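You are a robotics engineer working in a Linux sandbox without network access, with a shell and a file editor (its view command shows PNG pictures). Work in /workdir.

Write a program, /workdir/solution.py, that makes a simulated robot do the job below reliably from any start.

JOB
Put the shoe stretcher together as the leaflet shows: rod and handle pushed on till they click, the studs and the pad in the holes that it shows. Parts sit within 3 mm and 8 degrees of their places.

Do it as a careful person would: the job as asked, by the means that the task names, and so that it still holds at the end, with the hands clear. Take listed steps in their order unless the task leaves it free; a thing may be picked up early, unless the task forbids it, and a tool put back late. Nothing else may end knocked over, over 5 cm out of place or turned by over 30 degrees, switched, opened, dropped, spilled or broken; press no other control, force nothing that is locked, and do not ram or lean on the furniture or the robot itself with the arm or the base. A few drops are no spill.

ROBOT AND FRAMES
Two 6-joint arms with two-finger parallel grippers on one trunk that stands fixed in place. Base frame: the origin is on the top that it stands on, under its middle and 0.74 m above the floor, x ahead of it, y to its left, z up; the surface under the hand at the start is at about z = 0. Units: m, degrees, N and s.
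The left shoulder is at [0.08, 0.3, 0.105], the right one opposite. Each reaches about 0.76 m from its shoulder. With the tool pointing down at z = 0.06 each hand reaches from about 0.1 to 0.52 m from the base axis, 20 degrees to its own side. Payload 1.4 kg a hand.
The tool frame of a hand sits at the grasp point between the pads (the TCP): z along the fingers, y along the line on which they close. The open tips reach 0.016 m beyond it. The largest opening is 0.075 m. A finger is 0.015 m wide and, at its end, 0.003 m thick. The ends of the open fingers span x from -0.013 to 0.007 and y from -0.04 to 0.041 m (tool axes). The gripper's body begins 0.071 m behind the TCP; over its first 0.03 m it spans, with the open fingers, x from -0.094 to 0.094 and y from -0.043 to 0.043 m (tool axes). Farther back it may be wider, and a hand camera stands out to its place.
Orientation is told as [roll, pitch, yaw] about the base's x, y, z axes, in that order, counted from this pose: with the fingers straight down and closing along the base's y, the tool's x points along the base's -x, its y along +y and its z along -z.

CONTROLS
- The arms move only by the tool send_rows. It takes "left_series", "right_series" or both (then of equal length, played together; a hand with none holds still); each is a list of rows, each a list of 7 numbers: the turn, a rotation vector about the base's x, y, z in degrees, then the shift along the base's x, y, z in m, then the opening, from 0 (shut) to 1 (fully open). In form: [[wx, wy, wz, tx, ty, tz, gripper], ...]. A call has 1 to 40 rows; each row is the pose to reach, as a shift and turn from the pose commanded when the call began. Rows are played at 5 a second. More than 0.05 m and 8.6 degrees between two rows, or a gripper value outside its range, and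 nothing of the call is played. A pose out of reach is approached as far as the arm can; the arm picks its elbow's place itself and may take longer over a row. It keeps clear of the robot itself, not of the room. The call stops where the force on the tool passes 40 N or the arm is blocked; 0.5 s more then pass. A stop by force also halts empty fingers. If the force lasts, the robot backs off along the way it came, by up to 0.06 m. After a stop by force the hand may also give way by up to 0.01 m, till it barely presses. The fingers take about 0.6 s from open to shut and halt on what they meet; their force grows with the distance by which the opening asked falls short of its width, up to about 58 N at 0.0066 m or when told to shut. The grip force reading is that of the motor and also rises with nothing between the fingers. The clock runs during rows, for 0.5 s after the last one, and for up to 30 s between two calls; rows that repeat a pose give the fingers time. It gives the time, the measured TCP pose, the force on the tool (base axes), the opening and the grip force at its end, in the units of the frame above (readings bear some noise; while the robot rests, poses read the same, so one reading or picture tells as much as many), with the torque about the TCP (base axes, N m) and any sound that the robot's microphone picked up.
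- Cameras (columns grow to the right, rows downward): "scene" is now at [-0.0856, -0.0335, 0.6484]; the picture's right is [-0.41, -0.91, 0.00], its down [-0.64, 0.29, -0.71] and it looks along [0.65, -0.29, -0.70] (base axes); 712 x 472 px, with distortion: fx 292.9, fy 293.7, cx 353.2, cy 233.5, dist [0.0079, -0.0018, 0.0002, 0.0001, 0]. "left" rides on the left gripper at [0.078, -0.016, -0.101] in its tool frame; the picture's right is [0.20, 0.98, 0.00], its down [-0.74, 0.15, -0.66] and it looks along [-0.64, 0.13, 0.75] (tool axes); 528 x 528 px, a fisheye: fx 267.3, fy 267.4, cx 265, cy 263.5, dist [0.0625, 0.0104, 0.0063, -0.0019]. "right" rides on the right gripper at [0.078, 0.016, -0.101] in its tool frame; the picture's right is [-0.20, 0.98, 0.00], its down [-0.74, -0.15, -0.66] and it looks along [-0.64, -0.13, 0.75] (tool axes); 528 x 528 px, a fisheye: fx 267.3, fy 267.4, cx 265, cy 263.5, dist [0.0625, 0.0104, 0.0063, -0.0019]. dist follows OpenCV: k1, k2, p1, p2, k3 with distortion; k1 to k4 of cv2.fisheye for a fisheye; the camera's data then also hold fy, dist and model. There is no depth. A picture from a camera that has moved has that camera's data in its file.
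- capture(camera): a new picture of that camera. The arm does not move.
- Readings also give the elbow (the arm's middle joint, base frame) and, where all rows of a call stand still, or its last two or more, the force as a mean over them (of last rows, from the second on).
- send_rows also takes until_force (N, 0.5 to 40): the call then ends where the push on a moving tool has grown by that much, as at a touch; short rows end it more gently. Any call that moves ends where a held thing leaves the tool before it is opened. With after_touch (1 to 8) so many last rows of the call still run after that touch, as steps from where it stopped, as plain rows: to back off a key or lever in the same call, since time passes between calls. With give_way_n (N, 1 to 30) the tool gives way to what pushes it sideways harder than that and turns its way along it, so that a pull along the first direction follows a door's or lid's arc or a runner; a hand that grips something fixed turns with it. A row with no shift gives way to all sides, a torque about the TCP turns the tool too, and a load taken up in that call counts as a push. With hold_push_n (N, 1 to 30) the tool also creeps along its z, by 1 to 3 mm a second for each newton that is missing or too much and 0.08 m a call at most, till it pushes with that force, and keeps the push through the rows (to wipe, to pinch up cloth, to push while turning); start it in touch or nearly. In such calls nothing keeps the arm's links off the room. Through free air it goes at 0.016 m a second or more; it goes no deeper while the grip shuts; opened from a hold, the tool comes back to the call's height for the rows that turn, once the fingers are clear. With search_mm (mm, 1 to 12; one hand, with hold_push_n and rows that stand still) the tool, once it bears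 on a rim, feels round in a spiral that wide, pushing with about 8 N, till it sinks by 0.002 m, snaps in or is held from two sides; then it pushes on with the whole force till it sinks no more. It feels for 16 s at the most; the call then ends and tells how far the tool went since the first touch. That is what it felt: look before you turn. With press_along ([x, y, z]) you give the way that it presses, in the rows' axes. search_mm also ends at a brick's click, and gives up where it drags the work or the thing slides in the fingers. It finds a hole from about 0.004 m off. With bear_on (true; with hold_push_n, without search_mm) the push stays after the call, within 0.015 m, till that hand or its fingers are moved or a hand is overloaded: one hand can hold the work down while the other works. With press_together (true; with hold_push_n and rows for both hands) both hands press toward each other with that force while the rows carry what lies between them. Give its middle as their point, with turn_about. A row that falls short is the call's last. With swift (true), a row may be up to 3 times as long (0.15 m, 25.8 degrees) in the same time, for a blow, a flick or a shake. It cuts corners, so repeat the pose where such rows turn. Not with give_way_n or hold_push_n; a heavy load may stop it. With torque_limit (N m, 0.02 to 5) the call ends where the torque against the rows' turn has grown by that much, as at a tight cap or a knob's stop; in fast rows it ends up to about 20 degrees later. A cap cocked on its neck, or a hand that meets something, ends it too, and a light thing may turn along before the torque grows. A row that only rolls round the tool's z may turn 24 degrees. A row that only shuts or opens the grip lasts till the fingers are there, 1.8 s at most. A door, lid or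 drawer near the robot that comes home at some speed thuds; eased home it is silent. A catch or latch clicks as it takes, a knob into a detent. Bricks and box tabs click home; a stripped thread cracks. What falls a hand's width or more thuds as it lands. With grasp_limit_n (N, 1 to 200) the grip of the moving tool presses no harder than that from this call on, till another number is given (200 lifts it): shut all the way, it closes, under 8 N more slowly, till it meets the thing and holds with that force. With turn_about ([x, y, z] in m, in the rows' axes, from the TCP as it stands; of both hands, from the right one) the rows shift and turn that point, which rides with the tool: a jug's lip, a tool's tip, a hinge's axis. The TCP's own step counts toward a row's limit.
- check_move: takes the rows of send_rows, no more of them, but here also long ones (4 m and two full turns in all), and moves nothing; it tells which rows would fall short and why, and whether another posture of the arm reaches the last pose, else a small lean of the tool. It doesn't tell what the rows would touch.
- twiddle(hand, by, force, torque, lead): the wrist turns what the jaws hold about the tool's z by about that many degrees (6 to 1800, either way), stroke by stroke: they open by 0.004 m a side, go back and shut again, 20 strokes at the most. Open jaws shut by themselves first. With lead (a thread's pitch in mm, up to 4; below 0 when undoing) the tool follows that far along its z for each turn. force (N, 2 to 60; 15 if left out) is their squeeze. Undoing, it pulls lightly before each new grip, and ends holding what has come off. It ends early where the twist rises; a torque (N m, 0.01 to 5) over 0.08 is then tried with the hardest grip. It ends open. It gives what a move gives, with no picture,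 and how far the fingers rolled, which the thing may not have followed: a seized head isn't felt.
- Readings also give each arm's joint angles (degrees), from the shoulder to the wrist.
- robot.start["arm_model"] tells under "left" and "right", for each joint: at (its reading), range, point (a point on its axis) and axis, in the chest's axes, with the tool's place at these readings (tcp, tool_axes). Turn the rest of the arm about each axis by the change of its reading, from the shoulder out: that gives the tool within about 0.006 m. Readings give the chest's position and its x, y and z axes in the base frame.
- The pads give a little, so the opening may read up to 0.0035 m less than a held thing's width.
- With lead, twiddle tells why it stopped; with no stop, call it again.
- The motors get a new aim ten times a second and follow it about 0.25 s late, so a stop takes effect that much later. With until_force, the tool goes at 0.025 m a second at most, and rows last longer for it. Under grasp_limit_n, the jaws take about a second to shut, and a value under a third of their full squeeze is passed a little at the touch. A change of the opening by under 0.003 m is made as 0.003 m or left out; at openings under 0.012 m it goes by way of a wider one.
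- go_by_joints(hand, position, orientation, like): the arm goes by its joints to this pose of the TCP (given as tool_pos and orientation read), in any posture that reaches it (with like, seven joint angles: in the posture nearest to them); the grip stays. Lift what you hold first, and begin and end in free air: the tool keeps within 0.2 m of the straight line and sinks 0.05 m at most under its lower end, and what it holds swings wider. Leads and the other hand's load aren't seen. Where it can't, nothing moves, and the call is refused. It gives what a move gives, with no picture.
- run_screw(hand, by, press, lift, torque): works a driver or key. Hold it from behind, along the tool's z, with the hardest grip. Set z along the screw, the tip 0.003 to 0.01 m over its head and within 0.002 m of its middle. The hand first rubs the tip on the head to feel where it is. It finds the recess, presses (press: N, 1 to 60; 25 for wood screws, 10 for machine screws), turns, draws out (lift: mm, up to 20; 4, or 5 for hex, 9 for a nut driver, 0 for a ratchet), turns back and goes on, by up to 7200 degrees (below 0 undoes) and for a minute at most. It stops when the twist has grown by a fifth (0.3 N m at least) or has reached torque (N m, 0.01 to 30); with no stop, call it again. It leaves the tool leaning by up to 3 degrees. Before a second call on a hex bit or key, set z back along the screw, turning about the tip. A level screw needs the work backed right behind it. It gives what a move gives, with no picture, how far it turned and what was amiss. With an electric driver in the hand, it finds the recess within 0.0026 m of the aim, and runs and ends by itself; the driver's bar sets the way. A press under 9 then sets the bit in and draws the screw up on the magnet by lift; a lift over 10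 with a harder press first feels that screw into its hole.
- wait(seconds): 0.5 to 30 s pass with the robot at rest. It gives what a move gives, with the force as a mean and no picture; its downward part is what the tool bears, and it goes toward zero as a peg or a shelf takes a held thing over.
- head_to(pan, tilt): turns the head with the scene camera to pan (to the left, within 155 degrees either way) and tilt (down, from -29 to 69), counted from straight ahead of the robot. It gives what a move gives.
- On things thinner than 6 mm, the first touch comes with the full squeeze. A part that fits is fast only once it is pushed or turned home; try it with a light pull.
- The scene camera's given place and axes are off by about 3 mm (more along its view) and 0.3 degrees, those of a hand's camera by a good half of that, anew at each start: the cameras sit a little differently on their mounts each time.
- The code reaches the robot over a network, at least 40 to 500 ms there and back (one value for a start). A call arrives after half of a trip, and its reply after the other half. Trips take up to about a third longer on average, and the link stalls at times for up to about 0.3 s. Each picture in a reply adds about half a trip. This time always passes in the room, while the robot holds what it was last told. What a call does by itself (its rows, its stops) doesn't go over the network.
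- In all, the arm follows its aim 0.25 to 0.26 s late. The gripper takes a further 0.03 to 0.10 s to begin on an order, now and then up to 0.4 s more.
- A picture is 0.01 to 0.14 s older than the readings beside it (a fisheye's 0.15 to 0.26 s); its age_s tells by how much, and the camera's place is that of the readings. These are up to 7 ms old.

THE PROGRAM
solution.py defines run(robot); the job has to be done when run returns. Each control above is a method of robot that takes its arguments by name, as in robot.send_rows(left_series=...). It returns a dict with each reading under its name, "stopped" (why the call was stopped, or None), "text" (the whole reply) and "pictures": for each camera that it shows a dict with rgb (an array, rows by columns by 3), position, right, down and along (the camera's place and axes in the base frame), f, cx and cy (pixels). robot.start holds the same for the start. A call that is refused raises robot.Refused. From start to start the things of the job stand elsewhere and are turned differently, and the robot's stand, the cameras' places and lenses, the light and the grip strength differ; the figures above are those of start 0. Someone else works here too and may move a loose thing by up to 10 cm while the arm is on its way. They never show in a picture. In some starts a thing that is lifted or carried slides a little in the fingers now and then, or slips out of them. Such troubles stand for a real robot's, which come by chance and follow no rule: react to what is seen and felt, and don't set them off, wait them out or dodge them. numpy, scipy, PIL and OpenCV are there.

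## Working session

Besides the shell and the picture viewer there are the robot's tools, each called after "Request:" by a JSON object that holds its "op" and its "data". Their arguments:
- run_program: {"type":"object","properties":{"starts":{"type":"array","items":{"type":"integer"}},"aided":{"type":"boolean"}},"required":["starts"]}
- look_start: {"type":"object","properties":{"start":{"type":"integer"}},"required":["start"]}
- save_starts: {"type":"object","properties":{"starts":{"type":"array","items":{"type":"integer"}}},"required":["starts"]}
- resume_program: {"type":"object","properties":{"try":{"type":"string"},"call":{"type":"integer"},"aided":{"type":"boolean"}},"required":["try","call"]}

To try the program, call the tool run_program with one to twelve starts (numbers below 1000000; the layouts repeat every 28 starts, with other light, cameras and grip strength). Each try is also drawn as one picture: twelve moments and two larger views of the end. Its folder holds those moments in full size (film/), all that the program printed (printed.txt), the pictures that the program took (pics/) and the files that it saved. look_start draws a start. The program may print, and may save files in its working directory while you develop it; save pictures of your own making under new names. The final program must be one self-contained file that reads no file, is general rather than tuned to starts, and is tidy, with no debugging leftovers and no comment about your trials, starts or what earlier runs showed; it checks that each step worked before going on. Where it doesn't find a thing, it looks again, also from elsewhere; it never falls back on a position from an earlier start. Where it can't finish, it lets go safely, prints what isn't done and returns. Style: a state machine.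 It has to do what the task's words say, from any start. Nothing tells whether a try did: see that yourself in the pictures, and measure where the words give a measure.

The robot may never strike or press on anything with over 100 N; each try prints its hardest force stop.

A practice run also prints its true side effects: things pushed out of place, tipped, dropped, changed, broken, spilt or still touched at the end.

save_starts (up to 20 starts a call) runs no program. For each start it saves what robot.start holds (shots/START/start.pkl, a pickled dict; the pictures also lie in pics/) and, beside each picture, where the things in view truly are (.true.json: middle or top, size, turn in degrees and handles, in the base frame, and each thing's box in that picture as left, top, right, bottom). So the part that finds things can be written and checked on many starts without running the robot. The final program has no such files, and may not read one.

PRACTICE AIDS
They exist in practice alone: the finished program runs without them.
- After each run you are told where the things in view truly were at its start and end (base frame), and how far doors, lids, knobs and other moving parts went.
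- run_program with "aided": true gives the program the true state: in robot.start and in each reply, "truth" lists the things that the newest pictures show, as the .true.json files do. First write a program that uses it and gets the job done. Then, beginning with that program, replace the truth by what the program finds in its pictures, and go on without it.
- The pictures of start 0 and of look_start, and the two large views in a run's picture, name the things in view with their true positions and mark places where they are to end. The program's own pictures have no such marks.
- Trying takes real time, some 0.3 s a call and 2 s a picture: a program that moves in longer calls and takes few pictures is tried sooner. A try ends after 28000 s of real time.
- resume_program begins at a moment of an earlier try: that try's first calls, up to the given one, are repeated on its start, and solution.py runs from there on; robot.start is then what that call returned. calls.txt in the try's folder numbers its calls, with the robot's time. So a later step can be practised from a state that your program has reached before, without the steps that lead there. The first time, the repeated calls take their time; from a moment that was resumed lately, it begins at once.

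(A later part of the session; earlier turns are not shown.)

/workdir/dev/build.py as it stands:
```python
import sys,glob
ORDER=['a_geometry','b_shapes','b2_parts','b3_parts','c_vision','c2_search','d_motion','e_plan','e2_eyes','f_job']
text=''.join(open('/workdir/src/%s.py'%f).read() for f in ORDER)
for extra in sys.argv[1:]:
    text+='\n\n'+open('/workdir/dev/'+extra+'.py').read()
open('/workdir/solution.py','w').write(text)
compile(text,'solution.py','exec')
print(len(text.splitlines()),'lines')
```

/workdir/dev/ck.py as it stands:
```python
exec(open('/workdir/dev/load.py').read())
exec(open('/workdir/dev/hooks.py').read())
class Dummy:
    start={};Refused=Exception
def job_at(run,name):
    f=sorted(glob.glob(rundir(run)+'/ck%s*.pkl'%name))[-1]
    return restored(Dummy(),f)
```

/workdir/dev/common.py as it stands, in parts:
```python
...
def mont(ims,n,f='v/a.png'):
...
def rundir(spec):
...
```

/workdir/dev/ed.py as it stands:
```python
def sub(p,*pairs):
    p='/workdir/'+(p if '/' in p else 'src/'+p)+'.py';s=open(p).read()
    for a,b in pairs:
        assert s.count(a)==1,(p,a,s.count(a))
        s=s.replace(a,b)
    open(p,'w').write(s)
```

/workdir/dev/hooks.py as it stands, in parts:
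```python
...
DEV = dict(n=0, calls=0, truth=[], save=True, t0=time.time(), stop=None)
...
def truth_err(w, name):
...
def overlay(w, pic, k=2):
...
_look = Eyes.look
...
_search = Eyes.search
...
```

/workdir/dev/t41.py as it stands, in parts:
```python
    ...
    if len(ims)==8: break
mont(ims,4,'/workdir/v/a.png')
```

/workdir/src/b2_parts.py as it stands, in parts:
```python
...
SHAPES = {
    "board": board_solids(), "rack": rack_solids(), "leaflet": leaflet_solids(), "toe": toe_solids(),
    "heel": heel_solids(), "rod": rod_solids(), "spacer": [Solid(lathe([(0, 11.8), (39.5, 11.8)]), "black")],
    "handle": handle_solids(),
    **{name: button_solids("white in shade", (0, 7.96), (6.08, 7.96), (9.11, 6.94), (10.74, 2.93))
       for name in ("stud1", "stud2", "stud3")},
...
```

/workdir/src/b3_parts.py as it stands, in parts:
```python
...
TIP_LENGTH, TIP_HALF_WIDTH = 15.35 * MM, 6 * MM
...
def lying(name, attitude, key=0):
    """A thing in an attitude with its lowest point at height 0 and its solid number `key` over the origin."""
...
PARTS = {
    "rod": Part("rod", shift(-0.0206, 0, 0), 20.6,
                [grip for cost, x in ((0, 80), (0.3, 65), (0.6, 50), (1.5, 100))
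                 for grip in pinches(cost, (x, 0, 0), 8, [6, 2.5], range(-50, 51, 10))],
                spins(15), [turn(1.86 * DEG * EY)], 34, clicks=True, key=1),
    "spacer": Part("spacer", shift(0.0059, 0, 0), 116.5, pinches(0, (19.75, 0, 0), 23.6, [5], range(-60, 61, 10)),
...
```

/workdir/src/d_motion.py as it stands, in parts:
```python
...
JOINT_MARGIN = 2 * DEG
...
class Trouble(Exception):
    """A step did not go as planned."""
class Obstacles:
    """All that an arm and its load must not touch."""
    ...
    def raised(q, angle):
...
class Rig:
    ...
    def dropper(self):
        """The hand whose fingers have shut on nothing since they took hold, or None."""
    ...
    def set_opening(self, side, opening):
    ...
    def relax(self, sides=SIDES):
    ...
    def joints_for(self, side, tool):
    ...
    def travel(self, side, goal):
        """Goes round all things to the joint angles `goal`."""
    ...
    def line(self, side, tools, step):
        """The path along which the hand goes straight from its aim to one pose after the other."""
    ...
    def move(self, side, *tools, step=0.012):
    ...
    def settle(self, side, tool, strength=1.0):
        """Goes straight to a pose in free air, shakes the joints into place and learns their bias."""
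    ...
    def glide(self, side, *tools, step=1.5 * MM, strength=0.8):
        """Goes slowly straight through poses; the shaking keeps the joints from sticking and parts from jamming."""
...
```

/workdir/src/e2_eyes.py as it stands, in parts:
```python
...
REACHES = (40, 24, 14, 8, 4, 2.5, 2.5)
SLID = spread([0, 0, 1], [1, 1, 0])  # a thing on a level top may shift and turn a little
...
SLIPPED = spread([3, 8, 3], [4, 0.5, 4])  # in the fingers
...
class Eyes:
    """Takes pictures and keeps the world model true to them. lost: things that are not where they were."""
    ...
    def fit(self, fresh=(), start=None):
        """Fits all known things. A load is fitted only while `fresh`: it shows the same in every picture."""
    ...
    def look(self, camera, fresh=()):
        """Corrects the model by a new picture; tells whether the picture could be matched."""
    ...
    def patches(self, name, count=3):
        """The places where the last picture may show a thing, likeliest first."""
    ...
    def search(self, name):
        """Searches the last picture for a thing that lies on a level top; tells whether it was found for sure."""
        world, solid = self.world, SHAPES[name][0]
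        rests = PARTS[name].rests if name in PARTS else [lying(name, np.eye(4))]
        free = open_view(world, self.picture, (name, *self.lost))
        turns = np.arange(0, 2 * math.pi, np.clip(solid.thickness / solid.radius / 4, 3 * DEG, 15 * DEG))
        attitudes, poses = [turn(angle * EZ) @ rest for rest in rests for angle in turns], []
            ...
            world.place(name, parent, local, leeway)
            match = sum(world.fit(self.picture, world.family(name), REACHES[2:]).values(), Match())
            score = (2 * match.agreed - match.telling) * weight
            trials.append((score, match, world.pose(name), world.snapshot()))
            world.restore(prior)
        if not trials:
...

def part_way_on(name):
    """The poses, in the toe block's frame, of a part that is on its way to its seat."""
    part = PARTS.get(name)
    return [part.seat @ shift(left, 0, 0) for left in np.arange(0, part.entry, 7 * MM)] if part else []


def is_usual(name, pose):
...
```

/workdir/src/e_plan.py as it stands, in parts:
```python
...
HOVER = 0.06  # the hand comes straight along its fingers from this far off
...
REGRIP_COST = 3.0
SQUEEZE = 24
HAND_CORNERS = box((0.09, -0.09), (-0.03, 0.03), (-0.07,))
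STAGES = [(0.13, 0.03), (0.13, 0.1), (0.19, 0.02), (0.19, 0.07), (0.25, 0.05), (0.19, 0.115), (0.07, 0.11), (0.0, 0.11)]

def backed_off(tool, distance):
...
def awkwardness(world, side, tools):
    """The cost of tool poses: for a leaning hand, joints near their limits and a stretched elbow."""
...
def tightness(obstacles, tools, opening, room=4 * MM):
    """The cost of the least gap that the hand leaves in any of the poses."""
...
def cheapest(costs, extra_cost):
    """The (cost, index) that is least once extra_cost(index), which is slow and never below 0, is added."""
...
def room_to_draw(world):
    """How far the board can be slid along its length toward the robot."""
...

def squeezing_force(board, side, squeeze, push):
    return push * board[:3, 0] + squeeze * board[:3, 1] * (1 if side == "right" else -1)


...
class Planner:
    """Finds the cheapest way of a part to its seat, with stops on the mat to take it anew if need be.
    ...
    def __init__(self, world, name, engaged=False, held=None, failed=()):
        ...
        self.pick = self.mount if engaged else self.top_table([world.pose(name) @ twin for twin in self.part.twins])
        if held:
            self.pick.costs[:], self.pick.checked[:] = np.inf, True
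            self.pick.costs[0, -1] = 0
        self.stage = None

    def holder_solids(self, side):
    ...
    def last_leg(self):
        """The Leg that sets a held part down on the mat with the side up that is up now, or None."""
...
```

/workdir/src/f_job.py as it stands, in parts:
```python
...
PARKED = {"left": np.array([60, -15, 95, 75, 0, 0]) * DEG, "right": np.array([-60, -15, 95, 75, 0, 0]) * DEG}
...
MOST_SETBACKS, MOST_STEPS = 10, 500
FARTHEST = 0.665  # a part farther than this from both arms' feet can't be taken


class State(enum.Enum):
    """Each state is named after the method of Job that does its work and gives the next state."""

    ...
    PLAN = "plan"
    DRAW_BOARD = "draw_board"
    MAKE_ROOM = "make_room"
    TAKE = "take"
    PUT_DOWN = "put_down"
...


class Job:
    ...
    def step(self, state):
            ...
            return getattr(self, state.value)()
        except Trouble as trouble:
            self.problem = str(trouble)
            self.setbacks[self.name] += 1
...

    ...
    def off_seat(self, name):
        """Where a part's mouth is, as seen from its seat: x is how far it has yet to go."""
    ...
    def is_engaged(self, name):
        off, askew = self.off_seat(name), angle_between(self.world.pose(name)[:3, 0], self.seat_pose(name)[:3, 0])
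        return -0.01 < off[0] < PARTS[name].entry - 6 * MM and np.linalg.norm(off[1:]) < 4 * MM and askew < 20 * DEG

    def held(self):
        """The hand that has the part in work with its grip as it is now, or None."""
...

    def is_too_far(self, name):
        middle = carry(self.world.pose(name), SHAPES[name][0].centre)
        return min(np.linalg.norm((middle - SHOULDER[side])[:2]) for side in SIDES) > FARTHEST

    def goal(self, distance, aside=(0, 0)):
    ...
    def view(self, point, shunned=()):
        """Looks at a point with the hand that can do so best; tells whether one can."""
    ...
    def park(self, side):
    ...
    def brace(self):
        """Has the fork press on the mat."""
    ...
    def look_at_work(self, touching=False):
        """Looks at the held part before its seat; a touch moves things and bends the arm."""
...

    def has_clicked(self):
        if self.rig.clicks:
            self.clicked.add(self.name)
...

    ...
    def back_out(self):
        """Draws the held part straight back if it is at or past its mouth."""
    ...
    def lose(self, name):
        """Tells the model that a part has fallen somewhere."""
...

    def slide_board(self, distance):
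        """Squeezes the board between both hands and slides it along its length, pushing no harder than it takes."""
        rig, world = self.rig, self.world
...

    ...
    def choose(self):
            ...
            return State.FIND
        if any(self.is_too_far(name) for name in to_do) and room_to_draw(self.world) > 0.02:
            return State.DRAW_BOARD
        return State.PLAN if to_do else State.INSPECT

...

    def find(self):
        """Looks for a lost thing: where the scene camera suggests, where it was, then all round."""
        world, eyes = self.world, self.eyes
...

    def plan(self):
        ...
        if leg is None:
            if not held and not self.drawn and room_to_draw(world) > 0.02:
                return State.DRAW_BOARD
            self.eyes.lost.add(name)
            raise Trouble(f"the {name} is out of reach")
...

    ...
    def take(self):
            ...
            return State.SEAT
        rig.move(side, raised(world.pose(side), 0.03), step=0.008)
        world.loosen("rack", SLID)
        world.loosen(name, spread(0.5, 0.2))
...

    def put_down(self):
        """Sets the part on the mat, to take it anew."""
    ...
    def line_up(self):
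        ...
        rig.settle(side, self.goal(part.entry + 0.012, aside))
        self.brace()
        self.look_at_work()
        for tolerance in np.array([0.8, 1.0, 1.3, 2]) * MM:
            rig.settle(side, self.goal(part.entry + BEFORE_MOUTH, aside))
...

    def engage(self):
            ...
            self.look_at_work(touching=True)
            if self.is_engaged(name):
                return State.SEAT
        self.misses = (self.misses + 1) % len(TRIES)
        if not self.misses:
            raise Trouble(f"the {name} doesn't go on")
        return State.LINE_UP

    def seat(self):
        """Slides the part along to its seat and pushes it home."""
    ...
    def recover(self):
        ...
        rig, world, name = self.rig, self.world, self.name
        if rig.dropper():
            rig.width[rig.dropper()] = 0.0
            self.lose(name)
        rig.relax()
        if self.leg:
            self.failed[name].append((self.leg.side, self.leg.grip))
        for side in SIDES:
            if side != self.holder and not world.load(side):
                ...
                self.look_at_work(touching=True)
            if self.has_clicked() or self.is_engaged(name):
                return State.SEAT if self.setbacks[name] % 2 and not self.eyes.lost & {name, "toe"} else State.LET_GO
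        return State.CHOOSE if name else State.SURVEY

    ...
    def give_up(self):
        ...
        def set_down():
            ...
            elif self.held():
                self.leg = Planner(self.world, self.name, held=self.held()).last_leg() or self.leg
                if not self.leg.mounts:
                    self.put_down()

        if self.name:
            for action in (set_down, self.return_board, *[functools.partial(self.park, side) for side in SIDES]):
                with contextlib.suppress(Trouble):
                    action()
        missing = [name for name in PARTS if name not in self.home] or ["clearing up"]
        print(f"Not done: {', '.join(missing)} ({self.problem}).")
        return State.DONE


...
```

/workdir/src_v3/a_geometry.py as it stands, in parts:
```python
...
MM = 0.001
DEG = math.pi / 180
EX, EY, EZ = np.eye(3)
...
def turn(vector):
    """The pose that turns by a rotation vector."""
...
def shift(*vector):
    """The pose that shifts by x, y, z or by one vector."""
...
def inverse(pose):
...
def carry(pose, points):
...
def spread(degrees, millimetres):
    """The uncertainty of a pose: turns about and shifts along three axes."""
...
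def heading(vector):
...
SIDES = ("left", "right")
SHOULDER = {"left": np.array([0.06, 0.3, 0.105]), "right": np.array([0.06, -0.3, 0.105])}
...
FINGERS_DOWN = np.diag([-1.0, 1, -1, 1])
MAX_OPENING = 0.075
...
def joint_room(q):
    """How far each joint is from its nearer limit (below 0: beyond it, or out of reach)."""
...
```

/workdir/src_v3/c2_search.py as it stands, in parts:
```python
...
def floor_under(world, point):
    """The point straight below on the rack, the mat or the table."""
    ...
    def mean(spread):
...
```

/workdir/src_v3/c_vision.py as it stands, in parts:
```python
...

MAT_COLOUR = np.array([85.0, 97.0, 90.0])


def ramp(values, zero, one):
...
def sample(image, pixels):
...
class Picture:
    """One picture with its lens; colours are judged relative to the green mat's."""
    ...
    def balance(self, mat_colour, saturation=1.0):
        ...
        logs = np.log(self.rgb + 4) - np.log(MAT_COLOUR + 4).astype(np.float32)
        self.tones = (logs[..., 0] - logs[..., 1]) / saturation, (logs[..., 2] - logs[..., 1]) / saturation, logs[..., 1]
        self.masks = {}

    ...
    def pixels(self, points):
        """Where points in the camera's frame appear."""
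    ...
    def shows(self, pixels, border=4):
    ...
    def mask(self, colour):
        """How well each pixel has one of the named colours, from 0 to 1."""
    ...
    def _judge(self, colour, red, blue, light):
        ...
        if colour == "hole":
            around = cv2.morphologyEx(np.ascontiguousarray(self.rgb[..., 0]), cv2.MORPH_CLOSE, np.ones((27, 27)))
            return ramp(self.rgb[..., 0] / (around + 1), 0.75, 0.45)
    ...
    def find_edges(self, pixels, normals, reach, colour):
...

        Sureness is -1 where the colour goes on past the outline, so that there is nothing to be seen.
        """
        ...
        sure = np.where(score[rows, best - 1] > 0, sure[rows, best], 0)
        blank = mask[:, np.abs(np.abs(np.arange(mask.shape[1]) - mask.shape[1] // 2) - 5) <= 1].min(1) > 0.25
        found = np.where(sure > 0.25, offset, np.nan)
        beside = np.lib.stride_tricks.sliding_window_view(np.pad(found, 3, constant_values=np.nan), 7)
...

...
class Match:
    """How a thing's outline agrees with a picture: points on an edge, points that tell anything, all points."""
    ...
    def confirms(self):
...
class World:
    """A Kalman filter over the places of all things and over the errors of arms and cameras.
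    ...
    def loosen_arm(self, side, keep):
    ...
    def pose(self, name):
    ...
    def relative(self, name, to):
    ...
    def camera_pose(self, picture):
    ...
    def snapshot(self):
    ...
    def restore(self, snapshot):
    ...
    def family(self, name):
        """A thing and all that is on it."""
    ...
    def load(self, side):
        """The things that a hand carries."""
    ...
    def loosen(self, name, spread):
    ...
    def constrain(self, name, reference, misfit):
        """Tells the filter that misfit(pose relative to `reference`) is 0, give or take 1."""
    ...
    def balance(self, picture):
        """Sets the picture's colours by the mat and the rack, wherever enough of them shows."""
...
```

```bash
cd /workdir && cp -r src src_v4 && cat > /tmp/e1.py <<'E'
exec(open('/workdir/dev/ed.py').read())
sub('c_vision',
('''        Sureness is -1 where the colour goes on past the outline, so that there is nothing to be seen.''',
 '''        Sureness is -1 where there is nothing to be seen: the colour goes on past the outline, or all is dark.'''),
('''        blank = mask[:, np.abs(np.abs(np.arange(mask.shape[1]) - mask.shape[1] // 2) - 5) <= 1].min(1) > 0.25
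''','''        flanks = np.abs(np.abs(np.arange(mask.shape[1]) - mask.shape[1] // 2) - 5) <= 1
        blank = (mask[:, flanks].min(1) > 0.25) | (sample(self.tones[2], line[:, flanks]).max(1) < DARK)
'''),
('''MAT_COLOUR = np.array([85.0, 97.0, 90.0])
''','''MAT_COLOUR = np.array([85.0, 97.0, 90.0])
DARK = -0.6  # logarithm of brightness, relative to the mat's
'''),
('''(logs[..., 2] - logs[..., 1]) / saturation, logs[..., 1]''','''(logs[..., 2] - logs[..., 1]) / saturation, logs[..., 1].copy()'''),
('''np.ascontiguousarray(self.rgb[..., 0])''','''self.rgb[..., 0].copy()'''))
sub('e2_eyes',
('''            match = sum(world.fit(self.picture, world.family(name), REACHES[2:]).values(), Match())
            score = (2 * match.agreed - match.telling) * weight
            trials.append((score, match, world.pose(name), world.snapshot()))
''','''            match = world.fit(self.picture, [name], REACHES[2:])[name]
            middle = carry(inverse(world.camera_pose(self.picture)) @ world.pose(name), solid.centre)
            if self.picture.shows(self.picture.pixels(middle), border=20):
                trials.append(((2 * match.agreed - match.telling) * weight, match, world.pose(name), world.snapshot()))
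'''))
sub('e_plan',
('''def squeezing_force(''','''def plan_hook(world):
    """(side, tool pose in the rack's frame) that has a hand's shut fingers just behind the rod's nearer cradle."""
    rack, obstacles = world.pose("rack"), {side: Obstacles(world, side) for side in SIDES}
    options = [(side, shift(-0.043 + HOOK_PLAY + TIP_HALF_WIDTH, -0.0093, 0.013) @ turn(pitch * EY) @ FINGERS_DOWN
                @ shift(0, 0, -TIP_LENGTH)) for side in SIDES for pitch in np.arange(-10, 21, 10) * DEG]
    tools = [rack @ np.array([tool, shift(-RACK_WAY - HOOK_PLAY, 0, HOVER) @ tool]) for _, tool in options]
    costs = np.array([awkwardness(world, side, ends).max() for (side, _), ends in zip(options, tools)])
    index = cheapest(costs, lambda index: tightness(obstacles[options[index][0]], tools[index], 0))[1]
    return None if index is None else options[index]


def squeezing_force('''),
('''SQUEEZE = 24
''','''SQUEEZE = 24
RACK_WAY, HOOK_PLAY = 0.03, 8 * MM
'''))
sub('f_job',
('''FARTHEST = 0.665  # a part farther than this from both arms' feet can't be taken
''','''FAR, TOO_FAR = 0.63, 0.665  # from both arms' feet: a part that is hard to take, and one that can't be taken
'''),
('''    DRAW_BOARD = "draw_board"
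''','''    DRAW_BOARD = "draw_board"
    DRAW_RACK = "draw_rack"
'''),
('''        except Trouble as trouble:
''','''        except (Trouble, ValueError) as trouble:
'''),
('''np.linalg.norm(off[1:]) < 4 * MM and askew''','''np.linalg.norm(off[1:]) < 8 * MM and askew'''),
('''    def is_too_far(self, name):
        middle = carry(self.world.pose(name), SHAPES[name][0].centre)
        return min(np.linalg.norm((middle - SHOULDER[side])[:2]) for side in SIDES) > FARTHEST
''','''    def distance(self, name):
        """How far a part is from the nearer arm's foot."""
        middle = carry(self.world.pose(name), SHAPES[name][0].centre)
        return min(np.linalg.norm((middle - SHOULDER[side])[:2]) for side in SIDES)
'''),
('''    def has_clicked(self):
''','''    def look_from_aside(self):
        """A hand's own camera hardly tells how far off its load is, but that of the holding hand does."""
        prior, lost = self.world.snapshot(), set(self.eyes.lost)
        self.world.loosen(self.name, SLIPPED)
        self.eyes.look(self.leg.side, fresh=[self.name])
        self.world.loosen_arm(self.holder, 0.5)
        self.eyes.look(self.holder)
        if not self.eyes.matches[self.name].confirms():
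            self.world.restore(prior)
            self.eyes.lost = lost

    def has_clicked(self):
'''),
('''        if any(self.is_too_far(name) for name in to_do) and room_to_draw(self.world) > 0.02:
            return State.DRAW_BOARD
''','''        if any(self.distance(name) > TOO_FAR for name in to_do) and room_to_draw(self.world) > 0.02:
            return State.DRAW_BOARD
        if self.name == "handle" and self.world.bodies["handle"].parent == "rack" and self.distance("handle") > FAR - 0.01:
            if self.world.relative("rack", "board")[0, 3] > -RACK_WAY / 2:
                return State.DRAW_RACK
'''),
('''    def find(self):
''','''    def draw_rack(self):
        """Brings the handle within reach: the fingertips draw the rack a little nearer by its empty cradle."""
        rig, world = self.rig, self.world
        for side in SIDES:
            self.park(side)
        hook = plan_hook(world)
        if hook is None:
            raise Trouble("there is no room to take hold of the rack")
        side, tool = hook
        rig.set_opening(side, 0)
        rig.travel(side, rig.joints_for(side, raised(world.pose("rack") @ tool, HOVER)))
        for height in (0.02, 0):
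            self.look(side)
            rig.settle(side, raised(world.pose("rack") @ tool, height))
        start, axis = world.pose("rack") @ tool, world.pose("rack")[:3, 0]
        for way in HOOK_PLAY + RACK_WAY + np.arange(0, 0.06, 0.005):
            rig.glide(side, shift(-way * axis) @ start, step=2.5 * MM)
            gone = (start - world.pose(side))[:3, 3] @ axis - HOOK_PLAY
            if gone > RACK_WAY - 4 * MM:
                break
        world.bodies["rack"].local = world.bodies["rack"].local @ shift(-gone, 0, 0)
        world.loosen("rack", 3 * SLID)
        free = shift(HOOK_PLAY * axis) @ world.pose(side)
        rig.move(side, free, raised(free, HOVER))
        rig.set_opening(side, MAX_OPENING)
        self.look(side)
        self.view(world.pose("handle")[:3, 3])
        if world.relative("rack", "board")[0, 3] > -RACK_WAY / 2:
            raise Trouble("the rack doesn't slide")
        return State.CHOOSE

    def find(self):
'''),
('''            if not held and not self.drawn and room_to_draw(world) > 0.02:
                return State.DRAW_BOARD
''','''            if held:
                self.set_down_here()
            elif self.distance(name) > FAR - 0.04 and not self.drawn and room_to_draw(world) > 0.02:
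                return State.DRAW_BOARD
'''),
('''        rig.move(side, raised(world.pose(side), 0.03), step=0.008)
''','''        lifts = [raised(world.pose(side), height) for height in (0.03, 0.02)]
        lifts = [tool for tool in lifts if joint_room(world.joints_for(side, tool)).min() > JOINT_MARGIN]
        rig.move(side, lifts[0] if lifts else raised(backed_off(world.pose(side), 0.01), 0.01), step=0.008)
'''),
('''    def slide_board(self, distance):
''','''    def set_down_here(self):
        """The last resort for a held part: lowers it on to whatever is below and lets it go."""
        rig, world, name, side = self.rig, self.world, self.name, self.leg.side
        self.back_out()
        corners = np.vstack([carry(world.pose(name), solid.corners) for solid in SHAPES[name]])
        floor = floor_under(world, corners.mean(0))[2]
        with contextlib.suppress(Trouble):
            rig.glide(side, raised(world.pose(side), floor - corners[:, 2].min()), step=4 * MM)
        rig.set_opening(side, self.leg.grip.opening(0.018))
        self.lose(name)
        rig.move(side, backed_off(world.pose(side), 0.04))

    def slide_board(self, distance):
'''),
('''        self.brace()
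        self.look_at_work()
        for tolerance''','''        if self.misses % 3 == 1 and self.leg.fork is not None:
            self.look_from_aside()
        self.brace()
        self.look_at_work()
        if self.is_engaged(name):
            raise Trouble(f"the {name} doesn't come off again")
        for tolerance'''),
('''            if self.is_engaged(name):
                return State.SEAT
        self.misses''','''            if self.is_engaged(name):
                self.world.loosen(name, spread(0, np.linalg.norm(self.off_seat(name)[1:]) / MM / 2))
                self.world.constrain(name, "toe", lambda pose: carry(inverse(part.seat), pose[:3, 3])[1:] / (1 * MM))
                return State.SEAT
        self.misses'''),
('''        if rig.dropper():
            rig.width[rig.dropper()] = 0.0
            self.lose(name)
        rig.relax()
        if self.leg:
            self.failed[name].append((self.leg.side, self.leg.grip))
''','''        if self.leg and (self.held() or not self.eyes.lost & {name, "toe"}):
            self.failed[name].append((self.leg.side, self.leg.grip))
        if rig.dropper():
            rig.width[rig.dropper()] = 0.0
            self.lose(name)
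        rig.relax()
'''),
('''            if self.has_clicked() or self.is_engaged(name):
                return State.SEAT if self.setbacks[name] % 2 and not self.eyes.lost & {name, "toe"} else State.LET_GO
''','''            if self.has_clicked():
                return State.LET_GO
            if self.is_engaged(name) and "toe" not in self.eyes.lost:
                return State.SEAT if self.setbacks[name] % 2 and name not in self.eyes.lost else State.LET_GO
'''),
('''                self.leg = Planner(self.world, self.name, held=self.held()).last_leg() or self.leg
                if not self.leg.mounts:
                    self.put_down()

        if self.name:
            for action in (set_down, self.return_board, *[functools.partial(self.park, side) for side in SIDES]):
                with contextlib.suppress(Trouble):
''','''                self.leg = Planner(self.world, self.name, held=self.held()).last_leg() or self.leg
                if not self.leg.mounts:
                    self.put_down()

        def let_go_anyway():
            if self.held():
                self.set_down_here()

        if self.name:
            for action in (set_down, let_go_anyway, self.return_board, *[functools.partial(self.park, side) for side in SIDES]):
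                with contextlib.suppress(Trouble, ValueError):
'''))
E
python3 /tmp/e1.py && python3 dev/build.py hooks && cat > dev/t54.py <<'E'
exec(open('/workdir/dev/ck.py').read())
first=pickle.load(open('/workdir/shots/0/start.pkl','rb'))
class R: pass
def eyes_at(run,i,key='after'):
    d=pickle.load(open(rundir(run)+'/p%03d.pkl'%i,'rb'));w=World(first)
    snap,joints,opening,colours=pickle.loads(d['before'])
    w.restore(snap);w.joints=d['joints'];w.mount=d['mount'];w.opening=opening;w.colours=colours
    pic=Picture(d['camera'],d['reply']['pictures'][d['camera']]);w.balance(pic)
    r=R();r.world=w;r.asked_opening=dict(opening);r.lean={s:np.zeros(6) for s in SIDES};r.dice=np.random.default_rng(0);r.capture=lambda c:pic
    e=Eyes(r);e.picture=pic;e.lost=set(d['lost']);DEV['truth']=d['reply'].get('truth',[])
    return e,w
if __name__=='__main__':
  for a in sys.argv[1:]:
    run,i,name=a.split(':');e,w=eyes_at(run,int(i));t=time.time()
    ok=_search(e,name);print(a,ok,truth_err(w,name),'%.0fs'%(time.time()-t))
E
python3 dev/t54.py 26/25:84:heel 26/9:50:toe 26/9:52:toe 26/9:58:toe 26/9:75:rod; python3 - <<'E'
exec(open('/workdir/dev/t54.py').read().split("if __name__")[0])
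for run,i in (('26/25',80),('26/25',83),('26/25',81)):
    e,w=eyes_at(run,i);e.lost=set();_look(e,e.picture.camera);m=e.matches['heel'];print(run,i,m.share,m.telling,m.shown,e.lost)
job,st=job_at('26/20','225_PLAN');w=job.world
for s in SIDES: w.joints[s]=PARKED[s]
h=plan_hook(w);print(h[0],w.joints_for(h[0],w.pose('rack')@h[1])/DEG,job.distance('handle'))
E
```

```text
2574 lines
26/25:84:heel False err[12.3 -0.2  0.2] 4s
26/9:50:toe True err[0.1 1.7 0. ] 2s
26/9:52:toe False err[12.1  2.7 -0. ] 2s
26/9:58:toe False err[11.9  2.3 -0. ] 2s
26/9:75:rod True err[ 1.7 14.  -9.4] 1s
   followed heel [-0.9  7.1  1.2  0.6 -0.2  1.2]
26/25 80 0.7671232876712328 73.0 107.0 set()
26/25 83 0.7319587628865979 97.0 125.0 set()
26/25 81 0.7241379310344828 116.0 124.0 set()
right [37.  32.7 80.9 61.   5.8 34.1] 0.6483789473333437
```

```bash
cd /workdir && cat > dev/t55.py <<'E'
exec(open('/workdir/dev/t54.py').read().split("if __name__")[0])
_fit=World.fit
ims=[]
for a in sys.argv[1:]:
    run,i,name=a.split(':');e,w=eyes_at(run,int(i));T=[]
    def fit(self,*a,**k):
        m=_fit(self,*a,**k);P=self.relative(name,'board');T.append((2*m[name].agreed-m[name].telling,m[name].share,m[name].shown,truth_err(self,name),heading(P[:3,0])/DEG,P[2,2],self.snapshot()));return m
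    World.fit=fit
    print(a,_search(e,name),[ (round(float(s),2),p[:2].round(2).tolist()) for s,p in e.patches(name)]);World.fit=_fit
    T.sort(key=lambda t:-t[0])
    for t in T[:4]: print('    %.0f %.2f/%d %s yaw %.0f up %.1f'%t[:6])
    if T: w.restore(T[0][6])
    ims.append(lab(np.ascontiguousarray(overlay(w,e.picture,k=1)),a))
mont(ims,3,'/workdir/v/a.png')
E
python3 dev/t55.py 26/9:50:toe 26/9:52:toe 26/9:54:toe 26/9:58:toe 26/9:60:toe 26/25:84:heel
```

```text
26/9:50:toe True [(0.46, [0.44, -0.23]), (0.45, [0.38, -0.19]), (0.27, [0.32, -0.05])]
    148 1.00/148 err[0.1 1.7 0. ] yaw 3 up 1.0
    12 0.88/28 err[  39.4 -207.9    0. ] yaw -109 up 1.0
    9 0.91/22 err[  -9.1 -204.5    0. ] yaw -92 up 1.0
    7 0.77/25 err[  83.6 -198.1    0. ] yaw -117 up 1.0
26/9:52:toe False [(0.47, [0.44, -0.23]), (0.3, [0.47, -0.4]), (0.26, [0.59, -0.23])]
    0 0.50/88 err[-155.8   87.3    7.3] yaw 170 up 1.0
    -9 0.36/140 err[-112.6  132.3    7.3] yaw -171 up 1.0
    -13 0.39/111 err[-130.6   93.9    7.3] yaw 171 up 1.0
    -36 0.18/91 err[-161.7  112.8    7.3] yaw -179 up 1.0
26/9:54:toe False [(0.12, [0.13, -0.32]), (0.1, [0.1, -0.42])]
    -10 0.30/94 err[-232.4  140.5   -9. ] yaw 96 up 1.0
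    -23 0.19/71 err[-188.5  211.8   -9. ] yaw 114 up 1.0
    -31 0.22/118 err[ -95.6 -231.5   -9. ] yaw 9 up 1.0
    -38 0.11/123 err[-187.3 -197.4   -9. ] yaw 27 up 1.0
26/9:58:toe False [(0.31, [0.55, -0.18]), (0.23, [0.77, -0.45]), (0.21, [0.96, -0.38])]
    3 0.44/18 err[-544.3 -101.6   -9. ] yaw -162 up 1.0
    0 0.00/0 err[-410.9  -43.2   -9. ] yaw -178 up 1.0
    0 0.00/0 err[-372.8  174.3   -9. ] yaw -144 up 1.0
    0 0.00/0 err[-403.    55.9   -9. ] yaw -161 up 1.0
26/9:60:toe False [(0.2, [0.69, -0.34]), (0.18, [0.41, -0.4]), (0.18, [0.56, -0.52])]
    -39 0.24/157 err[-172.6  242.3    7.3] yaw -152 up 1.0
    -41 0.25/186 err[ 206.6 -132.8    7.3] yaw 2 up 1.0
    -41 0.25/157 err[-234.9  200.7    7.3] yaw -169 up 1.0
    -53 0.15/162 err[-305.6   43.9    7.3] yaw 160 up 1.0
26/25:84:heel False [(0.46, [0.53, 0.14]), (0.3, [0.39, 0.18]), (0.27, [0.48, -0.01])]
    49 0.95/87 err[ -53.6 -151.     7.4] yaw 0 up -0.0
    44 0.73/123 err[ 9.6 -1.6  0.1] yaw 136 up -0.0
    32 0.73/124 err[  -7.  -151.4    7.9] yaw 96 up 0.0
    28 0.66/123 err[ -32.7 -154.6    7.4] yaw -90 up 0.0
```

View /workdir/v/a.png

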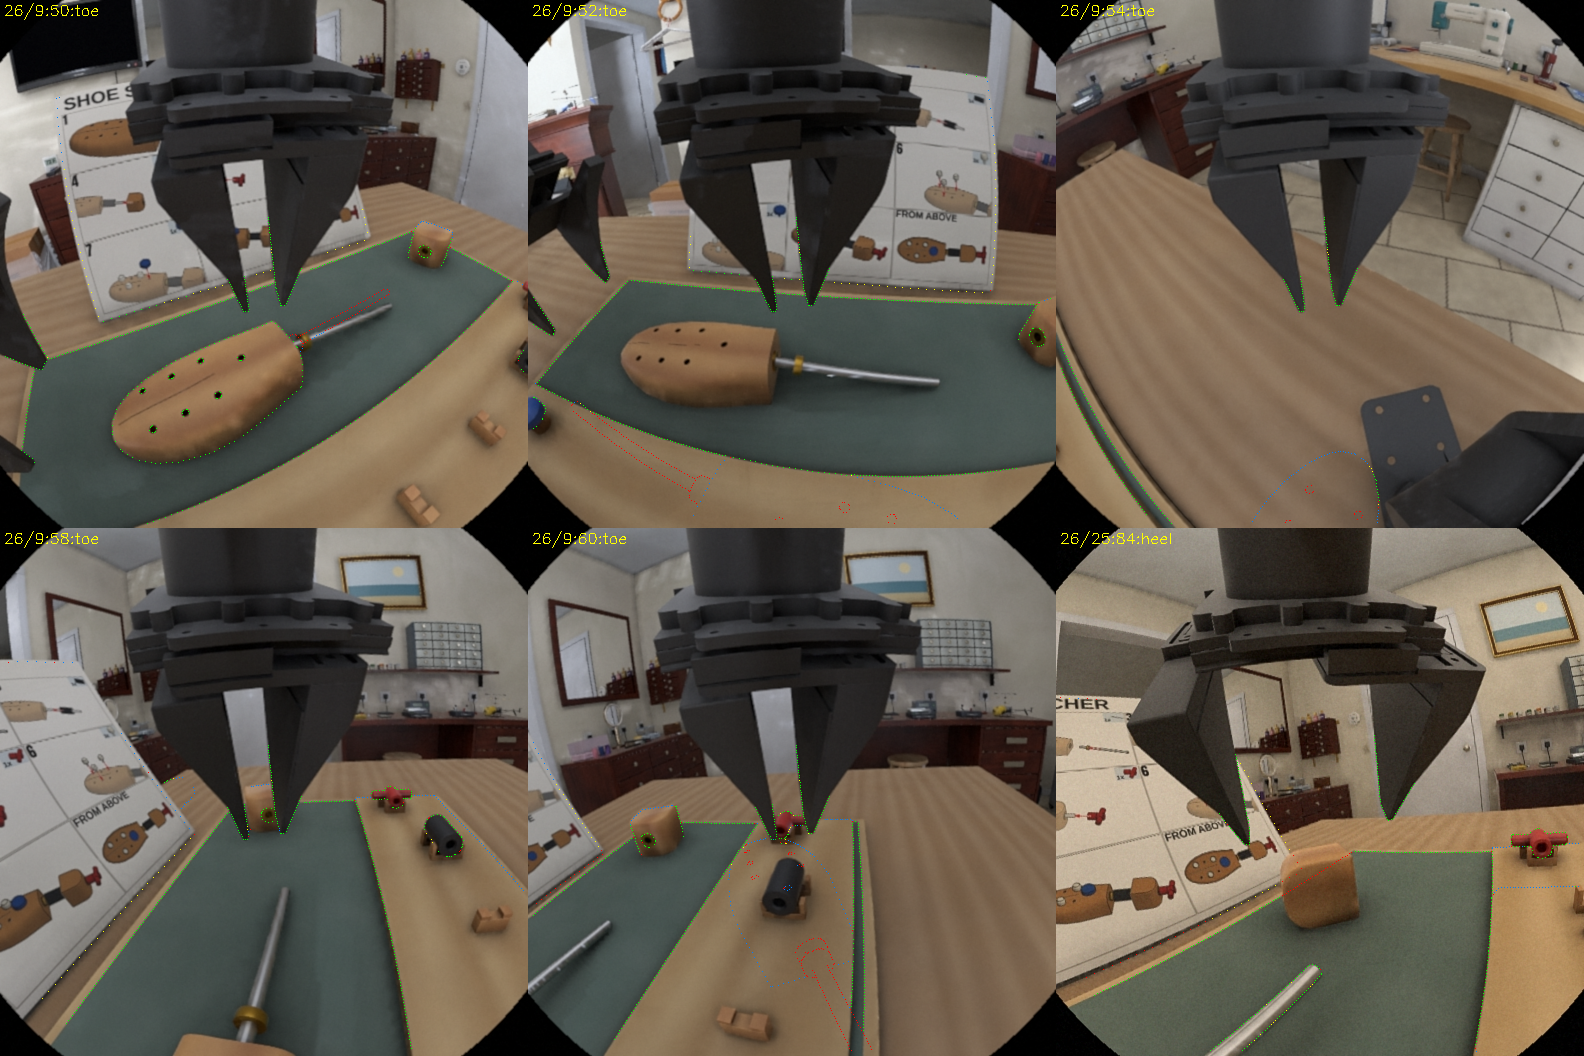

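```bash
cd /workdir && cat > /tmp/e2.py <<'E'
exec(open('/workdir/dev/ed.py').read())
sub('e2_eyes',
('''            middle = carry(inverse(world.camera_pose(self.picture)) @ world.pose(name), solid.centre)
            if self.picture.shows(self.picture.pixels(middle), border=20):
''','''            corners = carry(inverse(world.camera_pose(self.picture)) @ world.pose(name), solid.corners)
            if self.picture.shows(self.picture.pixels(corners)).mean() > 0.8:
'''),
('''else [lying(name, np.eye(4))]''','''else [lying(name, np.eye(4), half) for half in (0, 1)]'''),
('''def part_way_on(name):
    """The poses, in the toe block's frame, of a part that is on its way to its seat."""
    part = PARTS.get(name)
    return [part.seat @ shift(left, 0, 0) for left in np.arange(0, part.entry, 7 * MM)] if part else []
''','''def part_way_on(name):
    """The poses, in the toe block's frame, of a part on its way to its seat; the rod may hang in the hole's mouth."""
    part = PARTS.get(name)
    poses = [part.seat @ shift(left, 0, 0) for left in np.arange(0, part.entry, 7 * MM)] if part else []
    return poses + [shift(-3 * MM, 0, 0) @ turn(8 * DEG * EY)] * (name == "rod")
'''))
E
python3 /tmp/e2.py; python3 dev/t55.py 26/9:50:toe 26/9:52:toe 26/25:84:heel 26/9:75:rod 26/9:62:toe 26/9:52:rod
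```

```text
26/9:50:toe True [(0.46, [0.44, -0.23]), (0.45, [0.38, -0.19]), (0.27, [0.32, -0.05])]
    148 1.00/148 err[0.1 1.7 0. ] yaw 3 up 1.0
    148 1.00/148 err[0.1 1.7 0. ] yaw 3 up 1.0
    25 1.00/25 err[-114.7 -189.     0. ] yaw -81 up 1.0
    21 1.00/28 err[-16.5 206.6   0. ] yaw 78 up 1.0
26/9:52:toe True [(0.48, [0.44, -0.23]), (0.3, [0.47, -0.4]), (0.26, [0.59, -0.23])]
    144 0.95/161 err[0.8 1.5 0. ] yaw 3 up 1.0
    14 0.59/140 err[ 102.2 -132.2    7.3] yaw 10 up 1.0
    -13 0.39/111 err[-130.6   93.9    7.3] yaw 171 up 1.0
    -31 0.29/113 err[ 157.6 -126.2    7.3] yaw 5 up 1.0
26/25:84:heel True [(0.46, [0.53, 0.14]), (0.3, [0.39, 0.18]), (0.26, [0.48, -0.01])]
    49 0.95/87 err[ -53.6 -151.     7.4] yaw 0 up -0.0
    44 0.73/123 err[ 9.6 -1.6  0.1] yaw 136 up -0.0
    32 0.73/124 err[  -7.  -151.4    7.9] yaw 96 up 0.0
    28 0.66/123 err[ -32.7 -154.6    7.4] yaw -90 up 0.0
26/9:75:rod True [(0.37, [0.5, -0.24])]
    119 0.96/131 err[ 1.7 14.  -9.4] yaw 1 up 1.0
    115 0.94/131 err[ 1.8 13.9 -9.3] yaw 1 up 1.0
    113 0.92/133 err[ 1.7 12.6 -8.3] yaw -1 up 1.0
    81 0.82/129 err[-14.5  -3.4   5.4] yaw 3 up 1.0
26/9:62:toe True [(0.41, [0.37, -0.19]), (0.37, [0.44, -0.24]), (0.27, [0.25, -0.11])]
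    142 1.00/142 err[0.9 1.  0. ] yaw 3 up 1.0
    141 1.00/141 err[0.9 1.  0. ] yaw 3 up 1.0
    5 0.53/89 err[-22.    1.1   0. ] yaw -167 up 1.0
    0 0.00/4 err[ -24.2 -206.5   -9. ] yaw -84 up 1.0
26/9:52:rod False [(0.41, [0.49, -0.25]), (0.12, [0.47, -0.23]), (0.08, [0.47, -0.24])]
    104 0.91/127 err[ 0.3  8.3 -8.4] yaw -3 up 1.0
    104 0.91/127 err[ 0.2  8.2 -8.4] yaw -3 up 1.0
    102 0.90/127 err[ 0.4  8.3 -8.4] yaw -3 up 1.0
    101 0.89/135 err[ 1.8 -0.1  3.3] yaw -1 up 1.0
```

```bash
cd /workdir && python3 dev/build.py hooks && cat dev/CONF.py && rm -f dev/RESUME; echo "CONF.update(seconds=3200,setbacks=7,misses=7)" > dev/CONF.py
```

```text
2575 lines
CONF.update(seconds=2600,setbacks=5,misses=5)
```

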